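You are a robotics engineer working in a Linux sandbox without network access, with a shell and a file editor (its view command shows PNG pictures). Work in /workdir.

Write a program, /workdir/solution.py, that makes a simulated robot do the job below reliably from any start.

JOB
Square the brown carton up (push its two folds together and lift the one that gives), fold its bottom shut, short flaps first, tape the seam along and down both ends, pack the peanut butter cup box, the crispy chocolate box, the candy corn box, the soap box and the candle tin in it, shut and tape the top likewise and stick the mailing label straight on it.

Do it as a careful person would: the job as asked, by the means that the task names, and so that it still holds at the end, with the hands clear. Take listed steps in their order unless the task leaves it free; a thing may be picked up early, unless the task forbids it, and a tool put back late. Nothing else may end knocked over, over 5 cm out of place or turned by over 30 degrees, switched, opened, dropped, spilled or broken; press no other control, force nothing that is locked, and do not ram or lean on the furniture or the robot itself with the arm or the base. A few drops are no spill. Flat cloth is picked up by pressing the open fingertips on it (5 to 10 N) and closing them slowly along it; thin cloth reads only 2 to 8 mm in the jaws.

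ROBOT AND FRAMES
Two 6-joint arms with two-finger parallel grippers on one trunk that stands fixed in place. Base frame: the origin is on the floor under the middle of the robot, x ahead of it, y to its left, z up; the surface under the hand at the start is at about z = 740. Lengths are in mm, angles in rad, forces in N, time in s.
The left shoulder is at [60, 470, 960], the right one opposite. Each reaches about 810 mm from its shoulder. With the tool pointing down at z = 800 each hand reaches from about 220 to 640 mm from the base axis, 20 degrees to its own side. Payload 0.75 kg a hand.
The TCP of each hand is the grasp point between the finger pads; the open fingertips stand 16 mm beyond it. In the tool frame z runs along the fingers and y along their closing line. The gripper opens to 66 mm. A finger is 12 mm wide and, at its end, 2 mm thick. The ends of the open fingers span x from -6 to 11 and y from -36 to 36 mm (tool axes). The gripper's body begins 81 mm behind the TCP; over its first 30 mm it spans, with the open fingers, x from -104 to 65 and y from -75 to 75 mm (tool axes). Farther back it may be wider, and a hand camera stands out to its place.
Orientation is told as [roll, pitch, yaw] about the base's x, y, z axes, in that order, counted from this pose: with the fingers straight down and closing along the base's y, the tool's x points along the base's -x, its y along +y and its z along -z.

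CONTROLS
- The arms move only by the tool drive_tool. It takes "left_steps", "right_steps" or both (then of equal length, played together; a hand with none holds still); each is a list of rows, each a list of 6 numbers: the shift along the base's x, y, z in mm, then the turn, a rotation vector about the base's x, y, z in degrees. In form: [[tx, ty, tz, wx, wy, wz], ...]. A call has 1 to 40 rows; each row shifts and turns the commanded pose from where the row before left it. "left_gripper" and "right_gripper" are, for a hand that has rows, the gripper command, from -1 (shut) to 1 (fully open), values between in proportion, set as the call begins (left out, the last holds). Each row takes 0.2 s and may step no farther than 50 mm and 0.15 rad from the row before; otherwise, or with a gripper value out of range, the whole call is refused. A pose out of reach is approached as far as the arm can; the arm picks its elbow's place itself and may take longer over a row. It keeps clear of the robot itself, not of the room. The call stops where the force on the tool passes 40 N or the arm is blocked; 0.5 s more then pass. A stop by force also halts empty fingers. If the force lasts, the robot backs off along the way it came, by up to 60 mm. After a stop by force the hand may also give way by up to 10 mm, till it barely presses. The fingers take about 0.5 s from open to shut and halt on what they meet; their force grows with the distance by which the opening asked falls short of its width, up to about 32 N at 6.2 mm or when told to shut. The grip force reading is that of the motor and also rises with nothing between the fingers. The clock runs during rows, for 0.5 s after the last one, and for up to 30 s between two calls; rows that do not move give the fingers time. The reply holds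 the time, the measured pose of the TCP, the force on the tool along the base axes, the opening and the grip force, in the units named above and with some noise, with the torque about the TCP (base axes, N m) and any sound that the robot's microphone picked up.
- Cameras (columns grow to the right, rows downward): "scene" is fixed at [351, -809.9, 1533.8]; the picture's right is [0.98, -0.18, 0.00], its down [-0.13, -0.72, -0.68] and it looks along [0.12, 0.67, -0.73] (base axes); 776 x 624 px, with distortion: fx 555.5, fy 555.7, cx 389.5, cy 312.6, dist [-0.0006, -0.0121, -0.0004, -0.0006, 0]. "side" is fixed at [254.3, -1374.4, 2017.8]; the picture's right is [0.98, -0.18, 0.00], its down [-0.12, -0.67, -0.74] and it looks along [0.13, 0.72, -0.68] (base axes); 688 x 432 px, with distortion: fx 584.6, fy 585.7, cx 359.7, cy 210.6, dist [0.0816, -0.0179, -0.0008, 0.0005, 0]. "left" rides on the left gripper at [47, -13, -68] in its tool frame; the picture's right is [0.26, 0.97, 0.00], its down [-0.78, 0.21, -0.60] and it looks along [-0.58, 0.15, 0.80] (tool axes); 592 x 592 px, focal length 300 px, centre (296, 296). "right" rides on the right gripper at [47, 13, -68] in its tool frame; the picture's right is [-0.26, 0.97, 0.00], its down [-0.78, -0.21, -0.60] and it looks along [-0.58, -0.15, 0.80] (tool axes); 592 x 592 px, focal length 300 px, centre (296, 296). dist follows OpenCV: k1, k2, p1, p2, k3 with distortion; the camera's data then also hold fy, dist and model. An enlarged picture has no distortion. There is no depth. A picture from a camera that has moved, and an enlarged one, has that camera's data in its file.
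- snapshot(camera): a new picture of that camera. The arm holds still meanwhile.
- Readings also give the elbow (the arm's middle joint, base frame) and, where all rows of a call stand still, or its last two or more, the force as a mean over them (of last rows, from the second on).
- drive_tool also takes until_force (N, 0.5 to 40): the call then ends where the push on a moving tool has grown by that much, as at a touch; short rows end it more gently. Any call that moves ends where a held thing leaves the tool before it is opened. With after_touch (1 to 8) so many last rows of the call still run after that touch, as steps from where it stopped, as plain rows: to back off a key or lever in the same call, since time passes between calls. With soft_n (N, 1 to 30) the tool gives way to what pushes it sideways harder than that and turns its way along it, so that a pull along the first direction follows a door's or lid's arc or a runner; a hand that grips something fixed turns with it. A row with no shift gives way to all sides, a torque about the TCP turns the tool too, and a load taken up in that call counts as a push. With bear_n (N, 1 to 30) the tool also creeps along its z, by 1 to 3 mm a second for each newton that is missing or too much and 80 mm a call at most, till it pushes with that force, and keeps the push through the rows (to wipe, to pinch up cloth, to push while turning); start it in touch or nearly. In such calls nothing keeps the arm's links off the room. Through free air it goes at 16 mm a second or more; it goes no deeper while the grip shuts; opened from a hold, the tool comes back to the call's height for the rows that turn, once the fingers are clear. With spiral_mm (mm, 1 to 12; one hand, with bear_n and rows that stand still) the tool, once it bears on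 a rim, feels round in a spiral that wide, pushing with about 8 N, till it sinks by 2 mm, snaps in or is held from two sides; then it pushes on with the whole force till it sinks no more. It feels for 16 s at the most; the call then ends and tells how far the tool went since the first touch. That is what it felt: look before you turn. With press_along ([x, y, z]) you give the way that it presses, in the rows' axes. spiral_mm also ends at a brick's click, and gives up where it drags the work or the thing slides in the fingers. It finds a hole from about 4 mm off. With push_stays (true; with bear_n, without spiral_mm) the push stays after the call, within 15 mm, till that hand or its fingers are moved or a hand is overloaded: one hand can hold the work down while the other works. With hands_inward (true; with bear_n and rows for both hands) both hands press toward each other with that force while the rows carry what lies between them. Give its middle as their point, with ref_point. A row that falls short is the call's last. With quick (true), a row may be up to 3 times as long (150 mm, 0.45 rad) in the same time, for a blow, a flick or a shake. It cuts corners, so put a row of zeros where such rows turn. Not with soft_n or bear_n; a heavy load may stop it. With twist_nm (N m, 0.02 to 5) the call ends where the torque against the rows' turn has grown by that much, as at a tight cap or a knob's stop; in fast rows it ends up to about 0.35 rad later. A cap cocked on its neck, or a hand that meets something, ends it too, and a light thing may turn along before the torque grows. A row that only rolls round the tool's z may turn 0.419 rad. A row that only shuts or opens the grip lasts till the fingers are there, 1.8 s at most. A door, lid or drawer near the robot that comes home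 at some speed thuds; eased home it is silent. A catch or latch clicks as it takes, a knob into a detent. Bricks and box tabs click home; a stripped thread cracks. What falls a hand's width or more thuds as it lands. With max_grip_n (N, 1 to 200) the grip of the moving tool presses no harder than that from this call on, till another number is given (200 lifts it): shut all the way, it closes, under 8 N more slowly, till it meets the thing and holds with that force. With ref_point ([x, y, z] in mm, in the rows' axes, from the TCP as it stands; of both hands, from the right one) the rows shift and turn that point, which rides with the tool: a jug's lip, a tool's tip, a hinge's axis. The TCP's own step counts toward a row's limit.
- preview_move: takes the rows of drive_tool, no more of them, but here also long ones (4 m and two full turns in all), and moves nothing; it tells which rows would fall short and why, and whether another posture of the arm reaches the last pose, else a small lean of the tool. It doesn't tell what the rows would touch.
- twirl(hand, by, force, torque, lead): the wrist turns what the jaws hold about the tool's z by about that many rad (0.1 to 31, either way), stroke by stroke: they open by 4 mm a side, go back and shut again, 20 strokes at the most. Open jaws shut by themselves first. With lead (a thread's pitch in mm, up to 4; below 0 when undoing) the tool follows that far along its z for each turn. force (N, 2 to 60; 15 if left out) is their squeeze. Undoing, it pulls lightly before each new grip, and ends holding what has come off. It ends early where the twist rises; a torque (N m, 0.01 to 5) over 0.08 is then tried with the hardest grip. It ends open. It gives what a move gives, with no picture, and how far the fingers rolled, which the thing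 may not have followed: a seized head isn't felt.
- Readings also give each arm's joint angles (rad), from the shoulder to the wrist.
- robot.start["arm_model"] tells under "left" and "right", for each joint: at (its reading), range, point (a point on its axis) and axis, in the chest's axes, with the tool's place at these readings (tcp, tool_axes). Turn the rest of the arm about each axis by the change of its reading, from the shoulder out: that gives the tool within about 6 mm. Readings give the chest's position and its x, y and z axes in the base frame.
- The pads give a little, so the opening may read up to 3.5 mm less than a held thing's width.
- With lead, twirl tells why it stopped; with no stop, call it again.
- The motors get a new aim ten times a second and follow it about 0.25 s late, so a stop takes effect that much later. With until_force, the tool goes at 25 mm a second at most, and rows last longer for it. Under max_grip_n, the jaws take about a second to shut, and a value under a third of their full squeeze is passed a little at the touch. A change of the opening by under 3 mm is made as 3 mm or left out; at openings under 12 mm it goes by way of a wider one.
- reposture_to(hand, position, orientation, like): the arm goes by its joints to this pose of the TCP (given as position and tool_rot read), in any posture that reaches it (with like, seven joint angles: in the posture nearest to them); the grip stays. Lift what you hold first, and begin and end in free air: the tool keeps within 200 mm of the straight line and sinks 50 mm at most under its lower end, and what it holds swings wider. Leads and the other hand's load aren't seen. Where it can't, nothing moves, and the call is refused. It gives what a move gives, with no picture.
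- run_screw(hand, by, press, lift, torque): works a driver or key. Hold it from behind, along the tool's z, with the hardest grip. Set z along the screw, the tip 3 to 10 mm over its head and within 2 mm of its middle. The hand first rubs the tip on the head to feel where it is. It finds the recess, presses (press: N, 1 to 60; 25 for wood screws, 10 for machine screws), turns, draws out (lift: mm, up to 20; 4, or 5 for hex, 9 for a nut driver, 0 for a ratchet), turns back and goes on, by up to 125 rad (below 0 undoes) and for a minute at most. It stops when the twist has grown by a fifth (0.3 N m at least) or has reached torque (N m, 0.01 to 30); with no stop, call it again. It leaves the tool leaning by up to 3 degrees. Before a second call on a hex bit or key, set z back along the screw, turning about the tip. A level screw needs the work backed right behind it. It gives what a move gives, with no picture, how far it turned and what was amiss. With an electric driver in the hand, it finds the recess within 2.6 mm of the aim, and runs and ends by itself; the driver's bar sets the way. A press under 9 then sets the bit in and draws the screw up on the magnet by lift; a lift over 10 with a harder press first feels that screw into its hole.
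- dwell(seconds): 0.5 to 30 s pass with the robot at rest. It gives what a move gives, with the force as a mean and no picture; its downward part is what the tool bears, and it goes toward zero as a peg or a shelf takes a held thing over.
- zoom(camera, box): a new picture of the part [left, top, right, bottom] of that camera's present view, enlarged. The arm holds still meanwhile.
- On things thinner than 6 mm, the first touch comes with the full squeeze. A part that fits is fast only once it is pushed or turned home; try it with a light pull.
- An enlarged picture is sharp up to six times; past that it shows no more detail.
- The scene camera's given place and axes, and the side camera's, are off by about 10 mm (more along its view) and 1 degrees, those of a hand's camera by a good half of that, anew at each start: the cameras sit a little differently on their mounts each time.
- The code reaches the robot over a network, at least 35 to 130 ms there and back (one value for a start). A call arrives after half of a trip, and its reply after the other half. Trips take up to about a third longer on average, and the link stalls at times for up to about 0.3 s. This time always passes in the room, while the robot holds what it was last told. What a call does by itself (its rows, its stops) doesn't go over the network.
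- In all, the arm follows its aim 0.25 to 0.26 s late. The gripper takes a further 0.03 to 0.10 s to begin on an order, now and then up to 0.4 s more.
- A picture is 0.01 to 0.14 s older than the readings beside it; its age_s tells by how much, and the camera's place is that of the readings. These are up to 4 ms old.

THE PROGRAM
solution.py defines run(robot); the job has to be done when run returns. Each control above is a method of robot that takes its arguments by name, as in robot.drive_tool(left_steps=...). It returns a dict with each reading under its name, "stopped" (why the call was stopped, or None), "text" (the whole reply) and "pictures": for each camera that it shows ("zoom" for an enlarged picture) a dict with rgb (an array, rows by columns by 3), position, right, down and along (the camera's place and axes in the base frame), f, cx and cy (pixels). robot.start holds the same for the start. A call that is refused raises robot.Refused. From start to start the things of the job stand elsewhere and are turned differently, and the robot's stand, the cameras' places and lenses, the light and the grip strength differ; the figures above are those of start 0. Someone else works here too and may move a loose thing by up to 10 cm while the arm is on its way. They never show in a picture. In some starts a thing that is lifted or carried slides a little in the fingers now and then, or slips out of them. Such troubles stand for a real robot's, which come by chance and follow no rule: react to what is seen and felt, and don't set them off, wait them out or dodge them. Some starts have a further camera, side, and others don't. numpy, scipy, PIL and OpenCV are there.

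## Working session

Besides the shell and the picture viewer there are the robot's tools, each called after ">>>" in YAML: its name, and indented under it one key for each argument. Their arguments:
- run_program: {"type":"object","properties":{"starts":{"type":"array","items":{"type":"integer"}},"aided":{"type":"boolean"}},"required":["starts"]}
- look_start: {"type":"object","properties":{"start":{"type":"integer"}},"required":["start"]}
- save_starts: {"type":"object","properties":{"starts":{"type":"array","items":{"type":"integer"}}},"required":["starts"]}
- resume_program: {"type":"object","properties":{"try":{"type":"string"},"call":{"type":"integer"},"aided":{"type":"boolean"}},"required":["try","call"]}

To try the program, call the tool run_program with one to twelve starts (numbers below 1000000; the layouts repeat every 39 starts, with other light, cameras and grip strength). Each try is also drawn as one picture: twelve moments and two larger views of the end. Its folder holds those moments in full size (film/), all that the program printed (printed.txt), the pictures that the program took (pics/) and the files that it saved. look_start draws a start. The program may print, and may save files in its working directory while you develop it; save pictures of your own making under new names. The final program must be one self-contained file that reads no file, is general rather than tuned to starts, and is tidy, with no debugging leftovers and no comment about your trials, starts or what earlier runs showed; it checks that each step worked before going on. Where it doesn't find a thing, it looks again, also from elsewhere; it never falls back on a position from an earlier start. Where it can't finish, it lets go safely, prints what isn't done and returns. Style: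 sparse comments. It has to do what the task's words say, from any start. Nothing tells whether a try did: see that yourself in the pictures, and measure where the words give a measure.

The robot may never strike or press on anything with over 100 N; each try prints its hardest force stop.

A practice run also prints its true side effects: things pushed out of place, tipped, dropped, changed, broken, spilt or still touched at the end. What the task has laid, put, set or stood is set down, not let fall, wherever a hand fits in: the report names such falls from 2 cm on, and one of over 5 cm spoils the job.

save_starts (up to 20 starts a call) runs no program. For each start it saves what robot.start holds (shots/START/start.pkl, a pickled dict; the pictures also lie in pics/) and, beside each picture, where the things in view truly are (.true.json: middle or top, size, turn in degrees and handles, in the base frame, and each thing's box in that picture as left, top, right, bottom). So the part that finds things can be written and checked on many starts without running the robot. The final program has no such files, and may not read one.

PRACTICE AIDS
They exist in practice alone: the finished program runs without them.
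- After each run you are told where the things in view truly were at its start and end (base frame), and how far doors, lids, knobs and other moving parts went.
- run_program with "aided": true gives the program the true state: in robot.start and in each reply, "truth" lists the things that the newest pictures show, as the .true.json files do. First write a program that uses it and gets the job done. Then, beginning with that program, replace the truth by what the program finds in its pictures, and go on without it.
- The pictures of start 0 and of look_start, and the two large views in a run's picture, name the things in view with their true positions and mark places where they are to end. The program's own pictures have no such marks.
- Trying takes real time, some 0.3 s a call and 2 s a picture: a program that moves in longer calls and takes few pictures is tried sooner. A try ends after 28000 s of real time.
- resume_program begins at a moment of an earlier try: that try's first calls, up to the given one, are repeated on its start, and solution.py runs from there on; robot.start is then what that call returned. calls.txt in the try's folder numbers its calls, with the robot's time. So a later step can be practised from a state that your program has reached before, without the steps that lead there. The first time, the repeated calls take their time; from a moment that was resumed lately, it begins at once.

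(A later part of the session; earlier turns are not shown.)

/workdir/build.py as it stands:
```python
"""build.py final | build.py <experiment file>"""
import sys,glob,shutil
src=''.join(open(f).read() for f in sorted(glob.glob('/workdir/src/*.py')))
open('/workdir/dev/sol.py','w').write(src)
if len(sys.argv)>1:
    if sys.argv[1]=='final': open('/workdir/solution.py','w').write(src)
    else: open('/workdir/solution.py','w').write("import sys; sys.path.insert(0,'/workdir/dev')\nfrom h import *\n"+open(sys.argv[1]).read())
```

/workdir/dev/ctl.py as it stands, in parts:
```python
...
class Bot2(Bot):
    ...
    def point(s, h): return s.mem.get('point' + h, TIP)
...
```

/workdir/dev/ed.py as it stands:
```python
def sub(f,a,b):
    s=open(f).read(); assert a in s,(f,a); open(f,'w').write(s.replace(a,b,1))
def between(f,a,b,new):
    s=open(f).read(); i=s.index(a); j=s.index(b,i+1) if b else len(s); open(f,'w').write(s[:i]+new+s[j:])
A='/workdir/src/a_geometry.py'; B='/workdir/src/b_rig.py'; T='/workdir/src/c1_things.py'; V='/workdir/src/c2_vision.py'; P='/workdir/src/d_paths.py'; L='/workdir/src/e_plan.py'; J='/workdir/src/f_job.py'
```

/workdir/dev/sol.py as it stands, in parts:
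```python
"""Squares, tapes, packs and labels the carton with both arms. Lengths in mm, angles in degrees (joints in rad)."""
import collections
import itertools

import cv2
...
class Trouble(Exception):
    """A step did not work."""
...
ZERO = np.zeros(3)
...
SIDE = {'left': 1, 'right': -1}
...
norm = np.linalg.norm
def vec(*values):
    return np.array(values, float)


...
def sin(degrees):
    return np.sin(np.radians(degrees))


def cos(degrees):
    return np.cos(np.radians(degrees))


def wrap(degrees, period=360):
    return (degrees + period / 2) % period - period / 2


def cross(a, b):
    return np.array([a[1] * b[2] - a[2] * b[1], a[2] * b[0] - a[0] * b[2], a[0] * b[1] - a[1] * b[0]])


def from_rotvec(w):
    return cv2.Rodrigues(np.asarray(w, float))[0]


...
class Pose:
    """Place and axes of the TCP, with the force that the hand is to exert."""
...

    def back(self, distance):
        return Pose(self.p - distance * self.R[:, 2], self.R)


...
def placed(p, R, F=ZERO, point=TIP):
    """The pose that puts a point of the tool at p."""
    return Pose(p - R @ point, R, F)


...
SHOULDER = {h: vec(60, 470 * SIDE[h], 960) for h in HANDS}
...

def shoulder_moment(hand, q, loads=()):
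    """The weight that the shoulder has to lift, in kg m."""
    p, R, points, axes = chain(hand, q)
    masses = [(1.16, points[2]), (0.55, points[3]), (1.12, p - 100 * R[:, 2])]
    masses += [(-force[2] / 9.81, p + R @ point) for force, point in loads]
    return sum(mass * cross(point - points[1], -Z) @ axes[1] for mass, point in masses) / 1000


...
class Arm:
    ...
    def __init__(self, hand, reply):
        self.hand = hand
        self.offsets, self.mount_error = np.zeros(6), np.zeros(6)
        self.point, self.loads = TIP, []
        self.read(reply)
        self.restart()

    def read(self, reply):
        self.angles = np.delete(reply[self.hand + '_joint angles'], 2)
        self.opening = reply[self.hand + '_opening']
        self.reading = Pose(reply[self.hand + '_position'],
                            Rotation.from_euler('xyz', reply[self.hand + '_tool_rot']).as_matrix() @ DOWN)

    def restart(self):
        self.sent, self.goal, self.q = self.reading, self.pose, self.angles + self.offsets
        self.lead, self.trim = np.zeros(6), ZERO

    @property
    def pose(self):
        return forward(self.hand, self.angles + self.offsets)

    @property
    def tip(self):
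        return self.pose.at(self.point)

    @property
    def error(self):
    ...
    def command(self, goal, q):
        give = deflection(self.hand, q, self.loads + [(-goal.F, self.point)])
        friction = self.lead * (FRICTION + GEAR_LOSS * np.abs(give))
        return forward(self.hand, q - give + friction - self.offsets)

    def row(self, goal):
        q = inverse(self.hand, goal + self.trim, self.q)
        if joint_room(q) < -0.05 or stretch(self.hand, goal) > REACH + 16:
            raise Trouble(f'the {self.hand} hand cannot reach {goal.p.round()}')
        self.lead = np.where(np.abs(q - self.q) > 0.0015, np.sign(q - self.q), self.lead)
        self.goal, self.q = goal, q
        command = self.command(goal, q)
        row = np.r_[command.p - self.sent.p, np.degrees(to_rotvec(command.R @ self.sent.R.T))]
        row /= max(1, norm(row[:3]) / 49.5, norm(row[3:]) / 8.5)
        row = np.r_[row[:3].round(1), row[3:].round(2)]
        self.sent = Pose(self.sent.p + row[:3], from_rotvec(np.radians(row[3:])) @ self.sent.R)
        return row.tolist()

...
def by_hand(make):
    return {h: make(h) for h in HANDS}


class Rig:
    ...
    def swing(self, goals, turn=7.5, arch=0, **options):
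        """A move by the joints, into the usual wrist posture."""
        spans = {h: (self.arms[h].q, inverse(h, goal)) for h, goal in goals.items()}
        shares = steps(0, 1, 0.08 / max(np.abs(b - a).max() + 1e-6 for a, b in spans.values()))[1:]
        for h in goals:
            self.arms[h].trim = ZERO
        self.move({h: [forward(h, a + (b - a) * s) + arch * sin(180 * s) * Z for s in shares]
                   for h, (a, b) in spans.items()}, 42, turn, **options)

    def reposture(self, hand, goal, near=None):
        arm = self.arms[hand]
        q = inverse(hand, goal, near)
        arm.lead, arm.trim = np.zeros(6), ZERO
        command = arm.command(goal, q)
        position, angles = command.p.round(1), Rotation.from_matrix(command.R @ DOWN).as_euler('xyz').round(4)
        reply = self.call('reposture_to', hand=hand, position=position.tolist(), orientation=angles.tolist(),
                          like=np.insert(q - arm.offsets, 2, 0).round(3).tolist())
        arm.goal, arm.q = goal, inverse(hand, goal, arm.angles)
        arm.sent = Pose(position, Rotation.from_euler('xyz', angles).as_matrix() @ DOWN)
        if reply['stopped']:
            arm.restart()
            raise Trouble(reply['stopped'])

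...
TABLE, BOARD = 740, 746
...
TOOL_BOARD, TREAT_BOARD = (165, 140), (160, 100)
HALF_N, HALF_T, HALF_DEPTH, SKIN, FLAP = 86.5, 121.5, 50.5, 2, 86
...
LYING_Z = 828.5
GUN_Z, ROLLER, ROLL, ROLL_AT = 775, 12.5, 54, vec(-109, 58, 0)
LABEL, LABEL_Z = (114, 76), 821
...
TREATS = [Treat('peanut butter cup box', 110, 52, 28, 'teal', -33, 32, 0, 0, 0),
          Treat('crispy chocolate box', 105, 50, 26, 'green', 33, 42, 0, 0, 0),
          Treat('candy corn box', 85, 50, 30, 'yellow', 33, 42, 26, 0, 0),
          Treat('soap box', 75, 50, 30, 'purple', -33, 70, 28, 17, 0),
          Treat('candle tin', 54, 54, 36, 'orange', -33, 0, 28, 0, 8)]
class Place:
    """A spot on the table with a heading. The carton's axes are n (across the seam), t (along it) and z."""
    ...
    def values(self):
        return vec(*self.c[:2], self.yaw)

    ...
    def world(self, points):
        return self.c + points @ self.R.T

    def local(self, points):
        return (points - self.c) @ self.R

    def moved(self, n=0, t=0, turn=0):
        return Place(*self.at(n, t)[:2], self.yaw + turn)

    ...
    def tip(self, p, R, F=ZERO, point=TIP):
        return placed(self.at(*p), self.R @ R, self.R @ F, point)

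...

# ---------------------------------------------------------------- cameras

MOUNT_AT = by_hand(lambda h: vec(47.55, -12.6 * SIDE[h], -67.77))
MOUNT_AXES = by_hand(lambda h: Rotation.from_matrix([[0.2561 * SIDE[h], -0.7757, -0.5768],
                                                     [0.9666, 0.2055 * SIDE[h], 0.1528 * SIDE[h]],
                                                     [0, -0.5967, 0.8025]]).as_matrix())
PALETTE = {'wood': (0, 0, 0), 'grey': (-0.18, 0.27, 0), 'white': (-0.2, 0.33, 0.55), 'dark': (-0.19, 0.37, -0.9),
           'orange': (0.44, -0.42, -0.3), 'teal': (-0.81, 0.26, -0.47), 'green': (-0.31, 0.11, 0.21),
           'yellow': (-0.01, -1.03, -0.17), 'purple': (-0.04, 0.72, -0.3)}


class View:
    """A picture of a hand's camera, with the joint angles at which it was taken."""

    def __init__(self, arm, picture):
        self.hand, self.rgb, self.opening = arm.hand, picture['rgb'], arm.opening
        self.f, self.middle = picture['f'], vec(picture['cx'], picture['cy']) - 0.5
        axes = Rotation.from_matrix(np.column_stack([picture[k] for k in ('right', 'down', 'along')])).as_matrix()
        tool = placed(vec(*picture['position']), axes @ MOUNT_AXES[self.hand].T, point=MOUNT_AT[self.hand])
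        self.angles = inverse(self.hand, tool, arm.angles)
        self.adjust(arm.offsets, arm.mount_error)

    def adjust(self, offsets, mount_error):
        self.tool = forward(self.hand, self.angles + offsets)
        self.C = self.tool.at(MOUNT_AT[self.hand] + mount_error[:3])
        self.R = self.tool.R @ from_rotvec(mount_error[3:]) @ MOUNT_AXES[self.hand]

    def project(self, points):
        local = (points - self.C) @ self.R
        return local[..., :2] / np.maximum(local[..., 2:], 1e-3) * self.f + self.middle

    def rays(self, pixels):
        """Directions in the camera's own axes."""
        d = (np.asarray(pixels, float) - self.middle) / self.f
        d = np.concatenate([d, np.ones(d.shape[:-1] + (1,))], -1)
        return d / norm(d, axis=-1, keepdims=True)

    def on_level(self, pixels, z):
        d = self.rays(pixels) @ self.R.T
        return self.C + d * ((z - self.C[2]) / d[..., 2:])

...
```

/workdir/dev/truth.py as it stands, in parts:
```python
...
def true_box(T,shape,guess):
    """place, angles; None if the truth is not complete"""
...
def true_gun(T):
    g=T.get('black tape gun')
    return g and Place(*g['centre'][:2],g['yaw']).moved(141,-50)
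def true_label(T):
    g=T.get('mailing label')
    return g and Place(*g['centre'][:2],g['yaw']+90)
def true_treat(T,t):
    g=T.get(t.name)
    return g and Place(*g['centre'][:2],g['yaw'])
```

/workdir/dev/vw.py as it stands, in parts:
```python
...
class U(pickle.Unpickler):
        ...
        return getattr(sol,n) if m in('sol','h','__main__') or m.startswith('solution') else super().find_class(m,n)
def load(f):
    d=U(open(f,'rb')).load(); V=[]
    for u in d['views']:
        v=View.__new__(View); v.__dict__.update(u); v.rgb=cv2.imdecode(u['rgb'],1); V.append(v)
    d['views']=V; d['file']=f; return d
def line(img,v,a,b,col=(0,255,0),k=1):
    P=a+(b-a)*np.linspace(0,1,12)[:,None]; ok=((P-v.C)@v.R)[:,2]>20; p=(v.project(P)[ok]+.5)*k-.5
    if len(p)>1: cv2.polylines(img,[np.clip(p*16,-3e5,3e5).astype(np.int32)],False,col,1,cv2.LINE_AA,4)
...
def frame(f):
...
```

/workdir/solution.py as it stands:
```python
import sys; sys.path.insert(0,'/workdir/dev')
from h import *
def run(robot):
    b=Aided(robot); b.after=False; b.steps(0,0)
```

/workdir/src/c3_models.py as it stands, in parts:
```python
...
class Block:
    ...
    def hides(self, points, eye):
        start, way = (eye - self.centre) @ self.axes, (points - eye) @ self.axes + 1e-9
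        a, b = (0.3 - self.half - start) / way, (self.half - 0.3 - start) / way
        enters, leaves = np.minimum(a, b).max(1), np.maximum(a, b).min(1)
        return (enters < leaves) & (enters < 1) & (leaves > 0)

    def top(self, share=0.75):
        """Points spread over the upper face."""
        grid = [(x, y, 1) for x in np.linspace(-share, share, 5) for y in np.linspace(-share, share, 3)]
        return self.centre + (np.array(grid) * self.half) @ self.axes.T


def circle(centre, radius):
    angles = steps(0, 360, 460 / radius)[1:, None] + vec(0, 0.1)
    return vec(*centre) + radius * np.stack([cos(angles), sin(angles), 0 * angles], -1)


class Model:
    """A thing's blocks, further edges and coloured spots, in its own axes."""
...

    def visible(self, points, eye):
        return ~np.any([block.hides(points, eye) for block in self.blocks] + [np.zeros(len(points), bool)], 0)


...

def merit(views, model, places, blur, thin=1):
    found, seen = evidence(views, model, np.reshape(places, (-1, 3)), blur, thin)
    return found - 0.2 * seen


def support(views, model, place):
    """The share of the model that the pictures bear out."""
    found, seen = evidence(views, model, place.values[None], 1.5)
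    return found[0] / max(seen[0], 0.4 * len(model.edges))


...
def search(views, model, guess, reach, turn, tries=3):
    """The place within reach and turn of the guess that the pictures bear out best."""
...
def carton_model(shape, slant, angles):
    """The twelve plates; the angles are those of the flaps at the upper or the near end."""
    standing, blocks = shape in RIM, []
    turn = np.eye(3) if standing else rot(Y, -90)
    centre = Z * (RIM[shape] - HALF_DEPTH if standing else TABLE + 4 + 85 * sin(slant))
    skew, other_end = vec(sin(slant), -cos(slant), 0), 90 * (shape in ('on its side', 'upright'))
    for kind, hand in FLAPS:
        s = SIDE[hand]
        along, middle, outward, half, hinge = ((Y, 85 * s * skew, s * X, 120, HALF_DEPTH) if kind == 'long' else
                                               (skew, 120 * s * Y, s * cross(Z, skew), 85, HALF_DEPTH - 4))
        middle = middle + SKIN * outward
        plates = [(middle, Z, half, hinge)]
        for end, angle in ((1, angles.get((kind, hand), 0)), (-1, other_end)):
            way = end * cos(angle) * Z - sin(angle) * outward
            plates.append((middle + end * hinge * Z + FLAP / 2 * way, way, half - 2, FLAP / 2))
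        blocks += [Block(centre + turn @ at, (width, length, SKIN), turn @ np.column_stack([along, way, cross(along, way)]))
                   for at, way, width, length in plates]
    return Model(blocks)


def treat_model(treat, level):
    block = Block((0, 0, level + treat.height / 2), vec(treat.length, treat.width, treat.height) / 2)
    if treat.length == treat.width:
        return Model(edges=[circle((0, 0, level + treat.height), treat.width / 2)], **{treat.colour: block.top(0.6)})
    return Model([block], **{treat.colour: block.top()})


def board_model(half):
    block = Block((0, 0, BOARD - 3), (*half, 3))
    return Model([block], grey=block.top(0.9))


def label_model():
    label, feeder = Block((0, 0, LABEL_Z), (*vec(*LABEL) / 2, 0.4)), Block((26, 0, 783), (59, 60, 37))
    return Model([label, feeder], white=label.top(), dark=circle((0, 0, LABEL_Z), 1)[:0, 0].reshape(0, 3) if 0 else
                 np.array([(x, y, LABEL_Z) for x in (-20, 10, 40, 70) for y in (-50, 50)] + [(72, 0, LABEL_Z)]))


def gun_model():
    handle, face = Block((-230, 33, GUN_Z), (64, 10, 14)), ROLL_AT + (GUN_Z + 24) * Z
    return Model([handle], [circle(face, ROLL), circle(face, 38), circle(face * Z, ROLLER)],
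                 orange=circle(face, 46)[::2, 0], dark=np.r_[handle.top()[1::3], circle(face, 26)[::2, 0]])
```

```bash
cd /workdir
cat > /tmp/e.py <<'E'
from ed import *
sub(A,'''    def back(self, distance):''','''    def __matmul__(self, other):
        return Pose(self.at(other.p), self.R @ other.R)

    @property
    def reverse(self):
        return Pose(-self.p @ self.R, self.R.T)

    def back(self, distance):''')
sub(A,'''def shoulder_moment(''','''MOUNT_AT = {h: vec(47.55, -12.6 * SIDE[h], -67.77) for h in HANDS}
MOUNT_AXES = {h: Rotation.from_matrix([[0.2561 * s, -0.7757, -0.5768], [0.9666, 0.2055 * s, 0.1528 * s],
                                       [0, -0.5967, 0.8025]]).as_matrix() for h, s in SIDE.items()}


class Calibration:
    """How an arm differs from its readings: in the joints' offsets, the camera's mount and the shoulder's stand."""
    SPREAD = np.r_[np.radians([1.2, 0.3, 0.3, 3, 1.5, 2]), 5, 4, 6, np.radians([0.4] * 3), 4, 4, 3, np.radians([0.4] * 3)]

    def __init__(self, hand, errors=np.zeros(18)):
        self.hand, self.errors = hand, errors
        self.offsets, mount_shift, mount_turn, shift, turn = np.split(errors * self.SPREAD, [6, 9, 12, 15])
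        self.mount = Pose(MOUNT_AT[hand] + mount_shift, from_rotvec(mount_turn) @ MOUNT_AXES[hand])
        self.stand = placed(SHOULDER[hand] + shift, from_rotvec(turn), point=SHOULDER[hand])

    def forward(self, q):
        return self.stand @ forward(self.hand, q)

    def inverse(self, pose, near=None):
        return inverse(self.hand, self.stand.reverse @ pose, near)


def shoulder_moment(''')
s=open(A).read(); i=s.index('MOUNT_AT = {'); j=s.index('def shoulder_moment('); blk=s[i:j]; open(A,'w').write(s[:i]+s[j:]+'\n\n'+blk.rstrip()+'\n')
sub(B,"self.offsets, self.mount_error = np.zeros(6), np.zeros(6)","self.true = Calibration(hand)")
sub(B,"self.pose, self.angles + self.offsets\n","self.pose, self.angles + self.true.offsets\n")
sub(B,"return forward(self.hand, self.angles + self.offsets)","return self.true.forward(self.angles + self.true.offsets)")
sub(B,"friction - self.offsets","friction - self.true.offsets")
sub(B,"q = inverse(self.hand, goal + self.trim, self.q)","q = self.true.inverse(goal + self.trim, self.q)")
sub(B,"(self.arms[h].q, inverse(h, goal))","(self.arms[h].q, self.arms[h].true.inverse(goal))")
sub(B,"[forward(h, a + (b - a) * s) + arch","[self.arms[h].true.forward(a + (b - a) * s) + arch")
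sub(B,"q = inverse(hand, goal, near)","q = arm.true.inverse(goal, near)")
sub(B,"q - arm.offsets","q - arm.true.offsets")
sub(B,"goal, inverse(hand, goal, arm.angles)","goal, arm.true.inverse(goal, arm.angles)")
sub(B,'''    @property
    def pose(self):''','''    def recalibrate(self, true):
        self.q, self.true = self.q + true.offsets - self.true.offsets, true
        self.goal = true.forward(self.q)

    @property
    def pose(self):''')
open(V,'w').write('''

# ---------------------------------------------------------------- cameras

# Logarithms of red to green, blue to green and brightness, each less that of the table.
PALETTE = {'wood': (0, 0, 0), 'grey': (-0.18, 0.27, 0), 'white': (-0.2, 0.33, 0.55), 'dark': (-0.19, 0.37, -0.9),
           'orange': (0.44, -0.42, -0.3), 'teal': (-0.81, 0.26, -0.47), 'green': (-0.31, 0.11, 0.21),
           'yellow': (-0.01, -1.03, -0.17), 'purple': (-0.04, 0.72, -0.3)}
FINGERTIP = vec([-1, 33, 15.1], [9, 33, 15.1], [9, 34.5, 15.1], [-1, 34.5, 15.1])


def tints(rgb):
    r, g, b = np.moveaxis(np.log(np.float32(rgb) + 10), -1, 0)
    return np.stack([r - g, b - g, (r + g + b) / 3], -1)


def sample(image, at):
    """The image's values at these pixels; zero outside it."""
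    return cv2.remap(image, np.float32(at.real), np.float32(at.imag), cv2.INTER_LINEAR)


class View:
    """A picture of a hand's camera, with the joint angles at which it was taken. Pixels are complex numbers."""

    def __init__(self, arm, picture):
        self.hand, self.rgb, self.opening = arm.hand, picture['rgb'], arm.opening
        self.f, self.middle = picture['f'], complex(picture['cx'] - 0.5, picture['cy'] - 0.5)
        axes = Rotation.from_matrix(np.column_stack([picture[k] for k in ('right', 'down', 'along')])).as_matrix()
        tool = placed(vec(*picture['position']), axes @ MOUNT_AXES[self.hand].T, point=MOUNT_AT[self.hand])
        self.angles = inverse(self.hand, tool, arm.angles)
        self.adjust(arm.true)

    def adjust(self, true):
        self.tool = true.forward(self.angles + true.offsets)
        self.eye = self.tool @ true.mount

    def within(self, frame):
        """The same picture, with the camera's pose told in another frame."""
        view = copy.copy(self)
        view.eye = frame.reverse @ self.eye
        return view

    def pixels(self, x, y, z):
        return (x + 1j * y) / np.maximum(z, 1) * self.f + self.middle

    def project(self, points):
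        return self.pixels(*np.moveaxis((points - self.eye.p) @ self.eye.R, -1, 0))

    def rays(self, pixels):
        """Directions in the camera's own axes."""
        d = (pixels - self.middle) / self.f
        return np.column_stack([d.real, d.imag, np.ones(len(d))]) / np.hypot(abs(d), 1)[:, None]

    def prepare(self, fingers, wood):
        """Works out the picture's lines at five scales, as harmonics of their direction, and its colours."""
        self.free = 1 - np.float32(cv2.dilate(fingers, np.ones((9, 9)))) * (self.opening > 60)
        self.tints, self.likenesses = tints(cv2.pyrDown(self.rgb)) - wood, {}
        smooth = cv2.GaussianBlur(np.log(np.float32(self.rgb) + 16), (0, 0), 1)
        slopes = (((cv2.Sobel(smooth, -1, 1, 0) + 1j * cv2.Sobel(smooth, -1, 0, 1)) / 8) ** 2).mean(2)
        strength, across = np.sqrt(abs(slopes)), np.exp(0.5j * np.angle(slopes))
        grid = np.add.outer(1j * np.arange(slopes.shape[0]), np.arange(slopes.shape[1]))
        crest = (strength >= sample(strength, grid + across)) & (strength > sample(strength, grid - across))
        floor = 0.004 + np.minimum(cv2.GaussianBlur(strength, (0, 0), 9), 0.03)
        weight = crest * self.free * np.clip((strength - floor) / 0.016, 0, 1)
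        lines = np.complex64(np.dstack([-weight * across ** 2, weight * across ** 4])).view(np.float32)
        self.lines = [2.5 * cv2.GaussianBlur(lines, (0, 0), 1)]
        for _ in range(4):
            self.lines.append(2 * cv2.pyrDown(self.lines[-1]))
        return self

    def line_at(self, at, way, level=0):
        """Near 1 where a line runs that way through the pixel."""
        turn, lines = (way + 1e-9) / (way + 1e-9).conj(), sample(self.lines[level], at / 2 ** level).view(np.complex64)
        return np.clip((lines[..., 0] / turn + lines[..., 1] / turn ** 2).real / 2, -0.2, 1)

    def colour_at(self, at, colour):
        """Near 1 where the pixel is more like that colour than like the others."""
        if not self.likenesses:
            odds = {name: np.exp(-(((self.tints - np.float32(tint)) / (0.16, 0.22, 0.45)) ** 2).sum(2))
                    for name, tint in PALETTE.items()}
            total = sum(odds.values()) + 0.002
            self.likenesses = {name: np.float32(self.free[::2, ::2] * odd / total) for name, odd in odds.items()}
        return sample(self.likenesses[colour], at / 2)


def fingers_in(views):
    """Where the open fingers are in the pictures of one hand: they stay dark in nearly all of them."""
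    bright = np.sort([view.rgb.max(2) for view in views], axis=0)[-2]
    return cv2.medianBlur(np.uint8(bright < 0.45 * np.percentile(bright, 75)), 5)


def wood_in(views, fingers):
    """The colour of the table's middle, as one hand's camera shows it."""
    points = np.stack(np.meshgrid(np.arange(380, 620, 8), np.arange(-200, 200, 8), TABLE), -1).reshape(1, -1, 3)
    found = [sample(view.rgb, view.project(points))[sample(1 - fingers, view.project(points)) > 0] for view in views]
    return np.median(tints(np.concatenate(found)), axis=0)


def match_misfit(views, fingers):
    """A function that gives, in pixels, how far the views disagree on the points that they have in common."""
    sift, found, rows = cv2.SIFT_create(1200, contrastThreshold=0.02), [], []
    for view in views:
        mask = 1 - cv2.dilate(fingers[view.hand], np.ones((11, 11)))
        points, looks = sift.detectAndCompute(cv2.cvtColor(view.rgb, cv2.COLOR_RGB2GRAY), mask)
        found.append((view.rays(np.array([complex(*point.pt) for point in points])), looks))
    for (i, (rays_a, a)), (j, (rays_b, b)) in itertools.combinations(enumerate(found), 2):
        rows += [np.r_[i, j, rays_a[best.queryIdx], rays_b[best.trainIdx]]
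                 for best, second in cv2.BFMatcher().knnMatch(a, b, k=2) if best.distance < 0.7 * second.distance]
    rows = np.array(rows)
    i, j = rows[:, :2].astype(int).T

    def misfit():
        C, R = np.array([view.eye.p for view in views]), np.array([view.eye.R for view in views])
        a, b = np.einsum('nij,nj->ni', R[i], rows[:, 2:5]), np.einsum('nij,nj->ni', R[j], rows[:, 5:])
        normal_a, normal_b = np.cross(C[j] - C[i], a), np.cross(C[j] - C[i], b)
        return views[0].f * (normal_a * b).sum(1) / np.sqrt((normal_a ** 2 + normal_b ** 2).sum(1))
    return misfit


def fingertip_misfit(view, fingers, side):
    """A function that gives, in pixels, how far a fingertip's outline lies from where it is expected."""
    def corners(back=ZERO):
        return view.project(view.tool.p + ((FINGERTIP + back) * (1, side, 1)) @ view.tool.R.T)
    way = corners().mean() - corners(vec(-4, 7, -36)).mean()
    ways = way / abs(way) * np.exp(1j * np.radians([-45, -15, 15, 45]))
    dark = np.argwhere(fingers) @ (1j, 1)
    extent = (dark[abs(dark - corners().mean()) < 75, None] / ways).real.max(0)
    return lambda: (corners()[:, None] / ways).real.max(0) - extent


def outline_misfit(view, model, place):
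    """A function that gives, in pixels, how far the thing's edges lie from the picture's lines when it is shifted."""
    edges = model.seen_edges(place.local(view.eye.p))[::2]
    if not len(edges):
        return lambda shift: []
    at, ahead = view.project(place.world(edges)).T
    across, offsets = 1j * (ahead - at) / (abs(ahead - at) + 1e-9), np.arange(-4, 4.1, 0.25)
    strength = view.line_at(at[:, None] + across[:, None] * offsets, (ahead - at)[:, None])
    best = (strength * np.exp(-offsets ** 2 / 24)).argmax(1)
    keep = (strength[np.arange(len(best)), best] > 0.55) & (abs(offsets[best]) < 4)
    points, at, across = edges[keep, 0], (at + across * offsets[best])[keep], across[keep]
    return lambda shift: ((view.project(Place(*(place.values + shift)).world(points)) - at) / across).real


def calibrated(views, fingers, start, things=()):
    """Calibrations that make the views agree with each other, with the fingertips and with the (model, place) given."""
    matched = match_misfit(views, fingers)
    tips = [fingertip_misfit(next(view for view in views if view.hand == h), fingers[h], side)
            for h in HANDS for side in (1, -1)]

    def adjust(x):
        true = {h: Calibration(h, errors) for h, errors in zip(HANDS, np.split(x[:36], 2))}
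        for view in views:
            view.adjust(true[view.hand])
        return true, x[36:].reshape(-1, 3)

    def misfit(x):
        shifts = adjust(x)[1] - before
        return np.concatenate([matched()] + [outline(shifts[k]) for k, outline in outlines])

    x = np.r_[start['left'].errors, start['right'].errors, np.zeros(3 * len(things))]
    for scale in (2, 1.5, 1, 0.7, 0.5, 0.5) if things else (20, 12, 6, 3, 1.5, 1, 0.7, 0.5):
        before = adjust(x)[1]
        outlines = [(k, outline_misfit(view, model, Place(*(place.values + before[k]))))
                    for k, (model, place) in enumerate(things) for view in views]
        weight = 0.5 / scale / (1 + (misfit(x) / scale) ** 2)
        x = least_squares(lambda x: np.r_[misfit(x) * weight, x[:36], x[36:] / 100, np.ravel([tip() for tip in tips])],
                          x, max_nfev=4).x
    true = adjust(x)[0]
    if (abs(matched()) < 1).sum() < 200:
        raise Trouble('the pictures of the hands do not agree')
    return true
''')
sub(A,"import collections\n","import collections\nimport copy\n")
M='/workdir/src/c3_models.py'
between(M,"    def visible(self","def merit(",'''    def seen_edges(self, eye):
        hidden = [block.hides(self.edges[:, 0], eye) for block in self.blocks]
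        return self.edges[~np.any(hidden + [np.zeros(len(self.edges), bool)], 0)]


def evidence(views, model, places, blur, thin=1):
    """For each place (x, y, yaw): how many of the model's points the pictures bear out, and how many are in view."""
    found, seen = np.zeros((2, len(places)))
    c, s, zero = cos(places[:, 2]), sin(places[:, 2]), np.zeros(len(places))
    moves = np.array([[c, -s, zero, places[:, 0]], [s, c, zero, places[:, 1]], [zero, zero, zero + 1, zero]])
    for view in views:
        eye = Place(*places.mean(0)).local(view.eye.p)
        camera = np.float32(view.eye.R.T @ (moves.transpose(2, 0, 1) - view.eye.p[:, None] * (0, 0, 0, 1)))

        def pixels(points):
            return view.pixels(*(camera[..., :3] @ np.float32(points.T) + camera[..., 3:]).transpose(1, 0, 2))
        edges = model.seen_edges(eye)[::thin]
        if len(edges):
            at = pixels(edges[:, 0])
            level = int(np.clip(np.log2(blur * view.f / norm(edges[:, 0].mean(0) - eye)) + 0.5, 0, 4))
            found += view.line_at(at, pixels(edges[:, 1]) - at, level).sum(1)
            seen += sample(view.free, at).sum(1)
        for colour, points in model.spots.items():
            found += 2 / thin * view.colour_at(pixels(points), colour).sum(1)
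            seen += 2 / thin * sample(view.free, pixels(points)).sum(1)
    return found, seen


''')
sub(M,"vec(0, 0.1)","vec(0, 1)")
between(M,"def label_model","def gun_model",'''def label_model():
    label, feeder = Block((0, 0, LABEL_Z), (*vec(*LABEL) / 2, 0.4)), Block((26, 0, 783), (59, 60, 37))
    margin = [(x, y, LABEL_Z) for x in (-20, 10, 40, 70) for y in (-50, 50)] + [(72, 0, LABEL_Z)]
    return Model([label, feeder], white=label.top(), dark=np.array(margin))


def table_edge_model():
    return Model(edges=[Block((0, 0, TABLE), (0, 450, 0)).edges()[::4]])


''')
sub(M,"plates = [(middle, Z, half, hinge)]","plates = [(middle, Z, half, HALF_DEPTH)]")
sub(T,"vec(-109, 58, 0)","vec(-105, 59.5, 0)")
sub(M,"circle(face, 38)","circle(face, 37.5)")
sub(M,"circle(face * Z, ROLLER)","circle(face * Z + Z, ROLLER - 0.5)")
E
./py /tmp/e.py && python3 build.py && python3 - <<'E'
s=open('/workdir/dev/vw.py').read()
s=s[:s.index('def load(')]+'''import os,time
def load(f):
    d=U(open(f,'rb')).load(); V=[]
    for u in d['views']:
        v=View.__new__(View); v.__dict__.update(u); v.rgb=cv2.imdecode(u['rgb'],1); V.append(v)
        if not isinstance(v.middle,complex): v.middle=complex(*v.middle); v.eye=Pose(v.C,v.R)
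    d['views']=V; d['file']=f; return d
def pt(p,k): return tuple(np.int32(np.clip(((vec(p.real,p.imag)+.5)*k-.5)*16,-3e5,3e5)))
def grid(ims,cols,f='/workdir/v/a.png'):
    ims=ims+[ims[0]*0]*(-len(ims)%cols); cv2.imwrite(f,np.vstack([np.hstack(ims[i:i+cols]) for i in range(0,len(ims),cols)])[:,:,::-1])
def overlay(v,items,k=1,col=(0,255,0)):
    img=cv2.resize(v.rgb,None,fx=k,fy=k,interpolation=cv2.INTER_CUBIC if k>1 else cv2.INTER_AREA)
    for m,pl in items:
        E=m.seen_edges(pl.local(v.eye.p)); a=pl.world(E[:,0]); d=(E[:,1]-E[:,0]); d=d/norm(d,axis=1)[:,None]; b=pl.world(E[:,0]+3*d)
        ok=((a-v.eye.p)@v.eye.R)[:,2]>20
        for p,q in zip(v.project(a[ok]),v.project(b[ok])):
            if abs(p)<2000: cv2.line(img,pt(p,k),pt(q,k),col,1,cv2.LINE_AA,4)
    return img
def rigid(A,B):
    """Place-like transform taking A (n,2) to B"""
    a,b=A@(1,1j),B@(1,1j); r=((b-b.mean())*(a-a.mean()).conj()).sum(); r/=abs(r); t=b.mean()-r*a.mean()
    return Place(t.real,t.imag,np.degrees(np.angle(r)))
def carry(F,p): return Place(*F.world(p.c)[:2],p.yaw+F.yaw)
SURVEY={'082':'067','093':'067','097':'067','098':'067'}
def rundir(f):
    run=f.split('/')[-3]; return '/workdir/runs/'+SURVEY.get(run[:3],run[:3])+run[3:]
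def setup(f):
    """(calibrations, fingers, wood, frame) of the run, as written by dev/tsurvey.py"""
    e,fi,w,F=pickle.load(open(rundir(f)+'/setup.pkl','rb')); return {h:Calibration(h,e[h]) for h in HANDS},fi,w,Place(*F)
def ready(f):
    d=load(f); true,fi,w,F=setup(f); d['F']=F; d['true']=true
    for v in d['views']: v.adjust(true[v.hand]); v.prepare(fi[v.hand],w[v.hand])
    return d
'''
open('/workdir/dev/vw.py','w').write(s)
E
cat > src/e2_finding.py <<'E'


# ---------------------------------------------------------------- finding things

def found(views, model, guess, reach, turn, name, least=0.4):
    place = search(views, model, guess, reach, turn)
    if support(views, model, place) < least:
        raise Trouble(f'the {name} is not to be seen')
    return place


def things_in(views):
    """The model and the place of each thing on the table."""
    things = {}

    def find(name, hands, model, guess, reach, turn, least=0.4):
        shown = [view for view in views if view.hand in hands]
        things[name] = model, found(shown, model, guess, reach, turn, name, least)
        return things[name][1]
    find('carton', HANDS, carton_model('flat', 2, {}), Place(480, 0, 0), 220, 42, 0.3)
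    treats = [find(treat.name, ['left'], treat_model(treat, BOARD), Place(520, 400, 0), 330,
                   90 * (treat.length > treat.width)) for treat in TREATS]
    find('treat board', ['left'], board_model(TREAT_BOARD), Place(*np.mean([p.c[:2] for p in treats], 0), 0), 100, 90, 0.3)
    gun = find('tape gun', ['right'], gun_model(), Place(620, -380, 0), 260, 50)
    find('label', ['right'], label_model(), Place(500, -450, 0), 260, 50)
    board = find('tool board', ['right'], board_model(TOOL_BOARD), gun.moved(-140), 100, 20, 0.3)
    find("table's edge", HANDS, table_edge_model(), board.moved(-200, 400), 80, 6, 0.2)
    return things
E
python3 build.py; cat > dev/tsurvey.py <<'E'
"""offline survey: calibration + things; writes setup.pkl"""
from vw import *
for r in sys.argv[1:]:
    f=sorted(glob.glob(f'/workdir/runs/{r}/vw/*_things.pkl'))[0]; d=load(f); V=d['views']; T=d['truth']; t0=time.time()
    own={h:[v for v in V if v.hand==h] for h in HANDS}; fi={h:fingers_in(own[h]) for h in HANDS}
    for v in V: v.adjust(Calibration(v.hand))
    true=calibrated(V,fi,by_hand(Calibration)); t1=time.time(); w={h:wood_in(own[h],fi[h]) for h in HANDS}
    for v in V: v.prepare(fi[v.hand],w[v.hand])
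    try: th=things_in(V)
    except Trouble as e: print(r,e); continue
    t2=time.time(); sup1=[support([v for v in V],m,p) for m,p in th.values()]
    true=calibrated(V,fi,true,[th[k] for k in th if 'edge' not in k]); t3=time.time()
    P={k:search(V,m,p,8,2*bool(m.blocks),1) for k,(m,p) in th.items()}
    bp=lambda n:Place(*T[n]['centre'][:2],T[n]['yaw']+90)
    Q={'carton':true_box(T,'flat',None)[0],**{t.name:true_treat(T,t) for t in TREATS},'treat board':bp('treat board'),'tape gun':true_gun(T),'label':true_label(T),'tool board':bp('tool board')}
    F=rigid(np.array([q.c[:2] for k,q in Q.items() if k!='tape gun']),np.array([P[k].c[:2] for k in Q if k!='tape gun']))
    err=np.array([np.r_[(P[k].c-carry(F,q).c)[:2],wrap(P[k].yaw-carry(F,q).yaw,180)*(k!='candle tin')] for k,q in Q.items()])
    e=P["table's edge"]; lab=P['label'].moved(-199,469)
    print(r,F,f'maxerr {abs(err[:,:2]).max():.1f} ({list(Q)[abs(err[:,:2]).max(1).argmax()]}) yaw {abs(err[:,2]).max():.1f} edge {e.local(lab.c)[0]:.0f} {e.yaw-lab.yaw:.1f} flat{err[0]} gun{err[7]} sup',' '.join(f'{100*s:.0f}' for s in sup1),f'| {t1-t0:.0f} {t2-t1:.0f} {t3-t2:.0f}s',flush=True)
    pickle.dump(({h:true[h].errors for h in HANDS},fi,w,F.values),open(f'/workdir/runs/{r}/setup.pkl','wb'))
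E
R=($(ls -d runs/*/vw/020_things.pkl | cut -d/ -f2)); ./py dev/tsurvey.py ${R[@]:0:9} > /tmp/o1.txt 2>&1 & ./py dev/tsurvey.py ${R[@]:9} > /tmp/o2.txt 2>&1; wait; cat /tmp/o1.txt /tmp/o2.txt
```

```text
067_start16 (0.6, 0.6) turned 0.1 maxerr 1.1 (candle tin) yaw 0.6 edge 20 0.6 flat[0.6 0.2 0.2] gun[ 0.6 -0.1  0.1] sup 38 55 61 65 65 73 59 84 59 68 70 | 15 17 17s
099_start10 (-3.8, -1.0) turned -0.1 maxerr 1.5 (tape gun) yaw 0.4 edge 12 -1.9 flat[-0.3  0.3 -0.4] gun[1.5 1.5 0.3] sup 40 58 47 68 62 77 55 74 54 60 55 | 10 17 17s
099_start22 the peanut butter cup box is not to be seen
099_start35 the peanut butter cup box is not to be seen
099_start5 (6.4, -0.6) turned 0.0 maxerr 1.1 (tape gun) yaw 0.5 edge 40 3.1 flat[-0.1 -0.2 -0.1] gun[ 1.1 -0.5  0.2] sup 43 62 58 73 63 82 65 80 70 65 80 | 16 17 18s
100_start0 (6.4, -1.3) turned -0.4 maxerr 1.8 (label) yaw 0.5 edge 66 6.0 flat[-0.5  0.4 -0. ] gun[ 1.6 -1.2  0.2] sup 43 64 67 69 73 82 64 80 53 60 63 | 5 19 19s
100_start13 (2.8, 0.8) turned -0.4 maxerr 1.9 (tape gun) yaw 0.6 edge -35 -7.7 flat[0.6 0.3 0.6] gun[1.4 1.9 0.4] sup 36 49 45 59 54 78 49 73 57 47 63 | 5 19 20s
100_start18 (8.0, -1.0) turned -0.2 maxerr 2.2 (tape gun) yaw 0.6 edge -26 -5.2 flat[ 0.8 -0.2  0.3] gun[1.2 2.2 0.6] sup 41 64 59 69 59 81 63 79 58 63 71 | 5 18 20s
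100_start20 (-1.9, -2.0) turned -0.4 maxerr 2.1 (tape gun) yaw 0.3 edge 47 5.4 flat[ 0.3  0.2 -0.2] gun[ 1.1 -2.1 -0. ] sup 38 64 72 68 67 83 77 83 49 57 62 | 6 17 11s
100_start3 (8.1, -1.4) turned 0.1 maxerr 1.8 (soap box) yaw 0.7 edge 21 -1.3 flat[ 0.6 -0.9  0.7] gun[ 1.2 -1.  -0.3] sup 36 49 55 58 54 75 43 73 56 45 63 | 13 18 17s
100_start40 (-3.8, -0.0) turned 0.3 maxerr 1.6 (tape gun) yaw 0.8 edge 6 1.7 flat[0.6 0.4 0.3] gun[-0.4 -1.6 -0.4] sup 44 61 62 70 61 83 65 82 66 66 61 | 4 17 15s
100_start43 (-0.2, 1.2) turned 0.6 maxerr 1.6 (tape gun) yaw 0.5 edge 15 0.1 flat[ 0.2 -0.2 -0. ] gun[1.6 0.4 0.1] sup 45 73 59 77 65 85 69 73 66 61 83 | 5 17 13s
100_start46 (4.5, 0.0) turned -0.1 maxerr 0.8 (tape gun) yaw 0.4 edge -29 -3.9 flat[-0.1  0.4 -0.1] gun[0.8 0.5 0.4] sup 41 65 71 66 66 81 78 74 51 61 62 | 4 17 19s
100_start48 the table's edge is not to be seen
100_start53 (0.5, -2.0) turned 0.8 maxerr 1.6 (carton) yaw 0.5 edge 58 5.5 flat[1.6 0.3 0.5] gun[1.5 0.7 0.1] sup 38 59 60 68 60 78 56 71 54 53 60 | 4 19 17s
100_start6 (0.6, 3.6) turned -0.4 maxerr 2.4 (tape gun) yaw 0.6 edge 31 4.5 flat[-0.3 -0.3 -0.2] gun[ 0.9 -2.4 -0.2] sup 39 61 59 67 66 77 55 81 57 45 20 | 12 19 23s
100_start8 (3.4, -2.0) turned -0.6 maxerr 1.1 (candle tin) yaw 0.9 edge 66 5.8 flat[1.  0.8 0.2] gun[ 0.6 -0.8 -0.4] sup 42 50 50 55 54 79 51 74 64 50 40 | 4 19 18s
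```

```bash
cd /workdir && cat > /tmp/a.py <<'E'
from vw import *
ims=[]
for r in ('100_start0','100_start13','100_start6'):
    d=ready(f'/workdir/runs/{r}/vw/020_things.pkl'); V=d['views']; T=d['truth']; b=carry(d['F'],Place(*T['tool board']['centre'][:2],T['tool board']['yaw']+90))
    m=table_edge_model(); e=search(V,m,b.moved(-200,400),80,12); print(r,e,b,support(V,m,e))
    ims+=[overlay(V[i],[(m,e)],.8) for i in (1,2,3,10)]
grid(ims,4)
E
./py /tmp/a.py
```

```text
100_start0 (255.7, -27.1) turned -0.3 (471.4, -474.3) turned -6.4 0.679538514777643
100_start13 (251.5, -16.7) turned -0.3 (459.8, -415.5) turned 7.6 0.683608040170049
100_start6 (300.1, 15.0) turned -0.4 (505.5, -396.3) turned -8.4 0.7607693698675309
```

View /workdir/v/a.png

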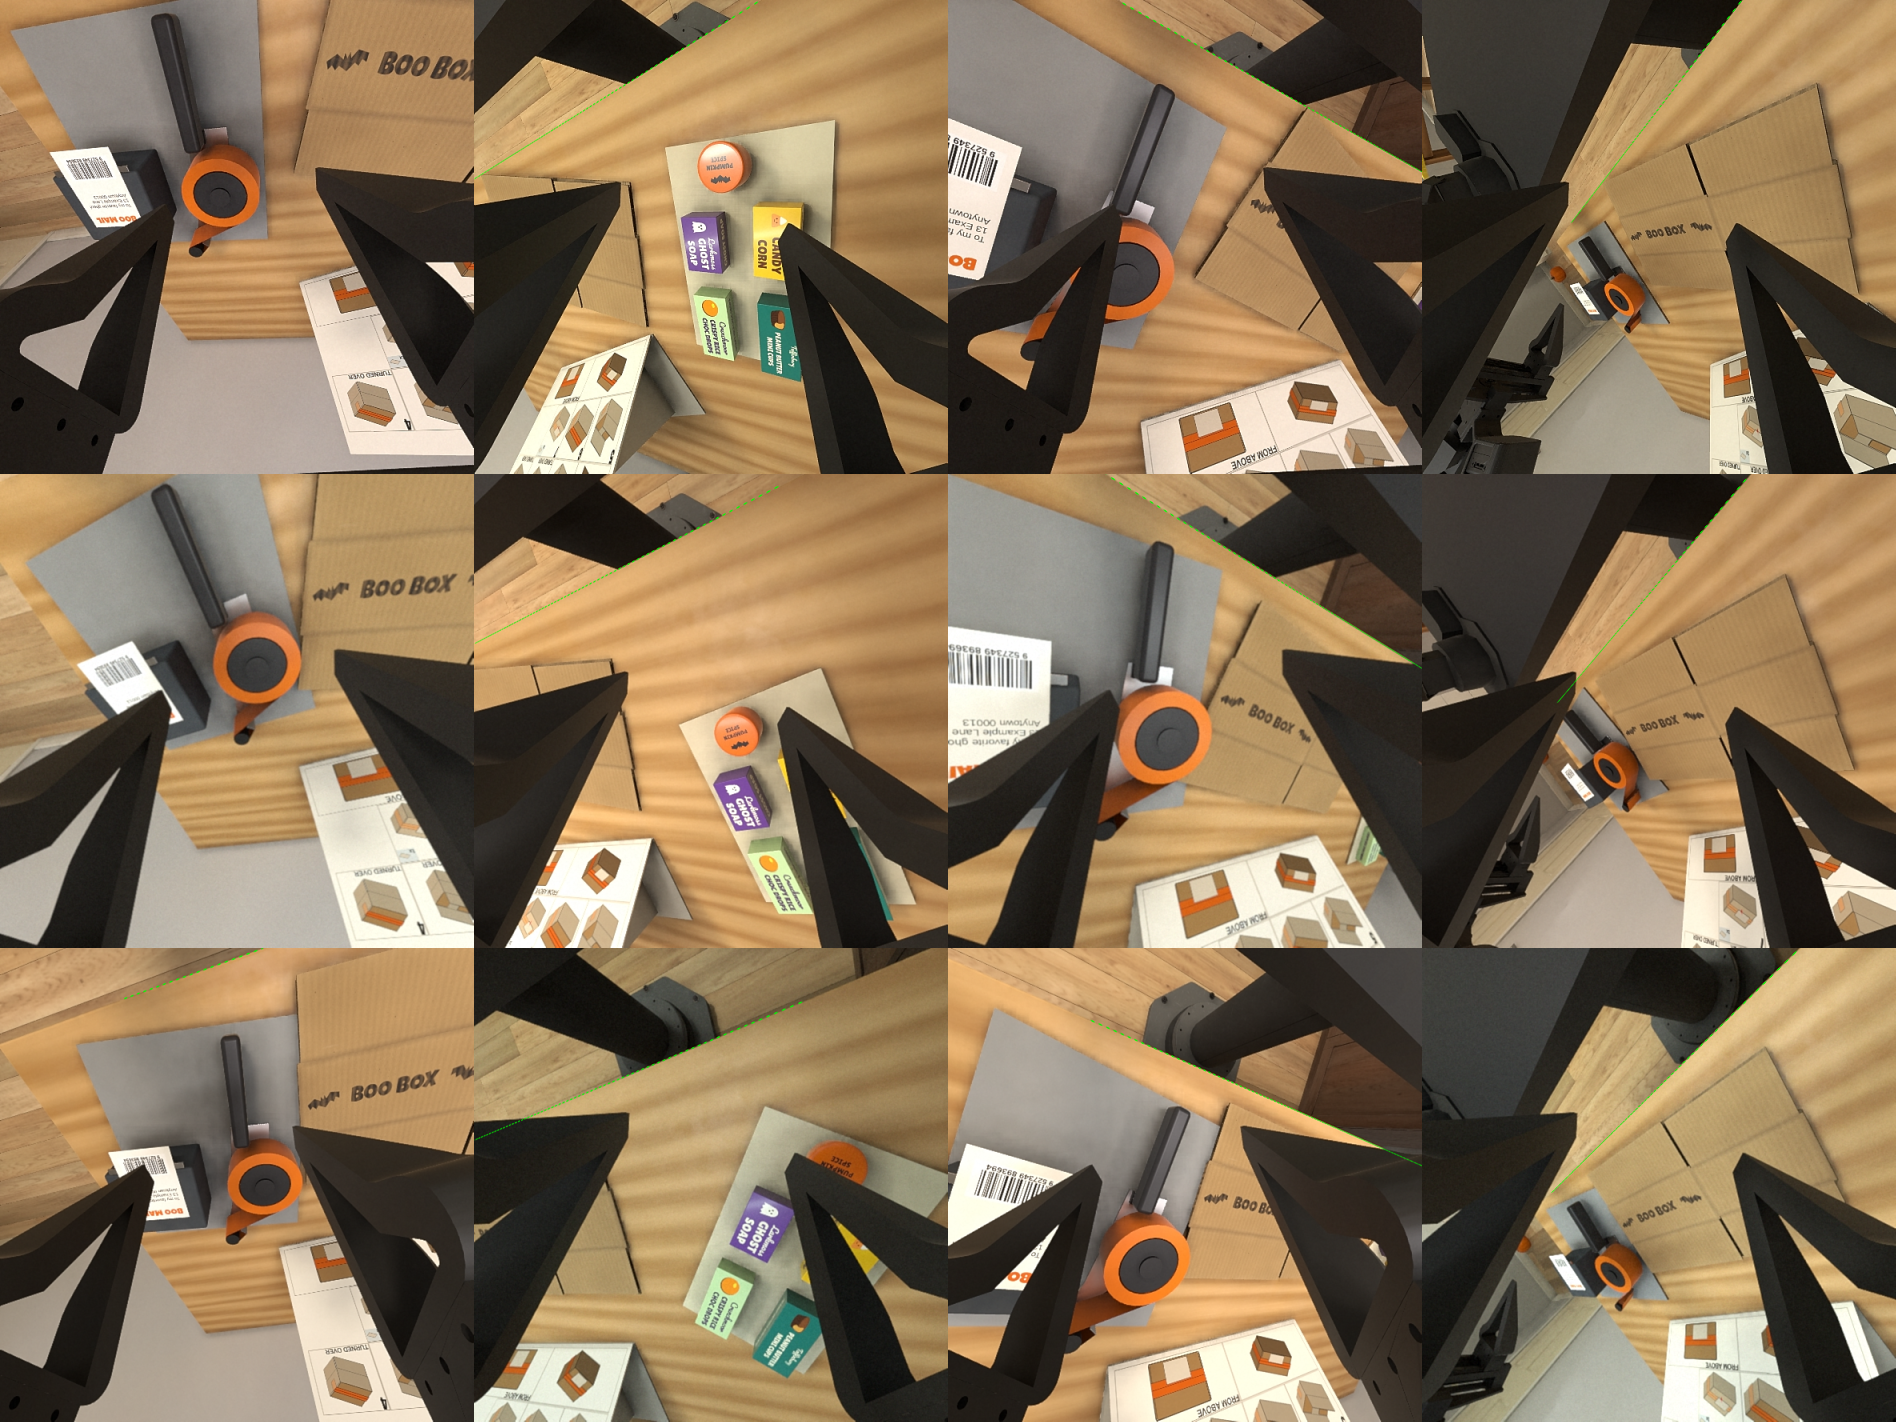

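```bash
cd /workdir && sed -i "s/board.moved(-200, 400), 80, 6, 0.2)/Place(260, 0, 0), 100, 25)/; s/    board = find('tool board'/    find('tool board'/" src/e2_finding.py && python3 build.py && cat > /tmp/a.py <<'E'
from vw import *
ims=[]
for r in ('099_start22','099_start35'):
    d=load(f'/workdir/runs/{r}/vw/020_things.pkl'); V=d['views']; T=d['truth']
    own={h:[v for v in V if v.hand==h] for h in HANDS}; fi={h:fingers_in(own[h]) for h in HANDS}
    for v in V: v.adjust(Calibration(v.hand))
    true=calibrated(V,fi,by_hand(Calibration)); w={h:wood_in(own[h],fi[h]) for h in HANDS}
    for v in V: v.prepare(fi[v.hand],w[v.hand])
    L=own['left']; t=TREATS[0]; m=treat_model(t,BOARD); q=true_treat(T,t); p=search(L,m,q,25,10); g=search(L,m,Place(520,400,0),330,90)
    print(r,q,p,support(L,m,p),evidence(L,m,p.values[None],1.5),g,support(L,m,g),evidence(L,m,g.values[None],1.5))
    for v in L:
        at=v.project(p.world(m.spots['teal']))[None]; ok=sample(v.free,at)>.9
        if ok.any(): print('  ',np.median(sample(v.tints,at/2)[ok],axis=0).round(2).tolist(),v.colour_at(at,'teal')[ok].mean().round(2),ok.sum())
    ims+=[overlay(v,[(m,p),(m,g)],.55) for v in L]
grid(ims,6)
E
./py /tmp/a.py
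```

```text
099_start22 (509.0, 563.0) turned 17.0 (508.2, 569.2) turned 17.0 0.6757690867699809 (array([88.8]), array([131.5])) (391.2, 534.4) turned 14.1 0.3558117117339602 (array([87.5]), array([246.]))
   [-0.6800000071525574, 0.25999999046325684, -0.6600000262260437] 0.54 9
   [-1.2400000095367432, 0.25, -0.8799999952316284] 0.09 4
   [-1.0, 0.27000001072883606, -0.5199999809265137] 0.99 1
099_start35 (438.0, 590.0) turned 101.0 (447.0, 593.5) turned 101.5 0.733359952943515 (array([82.9]), array([113.])) (857.5, 359.4) turned 86.6 0.22409738084570657 (array([83.3]), array([371.8]))
   [-1.059999942779541, 0.23999999463558197, -0.6399999856948853] 0.52 15
```

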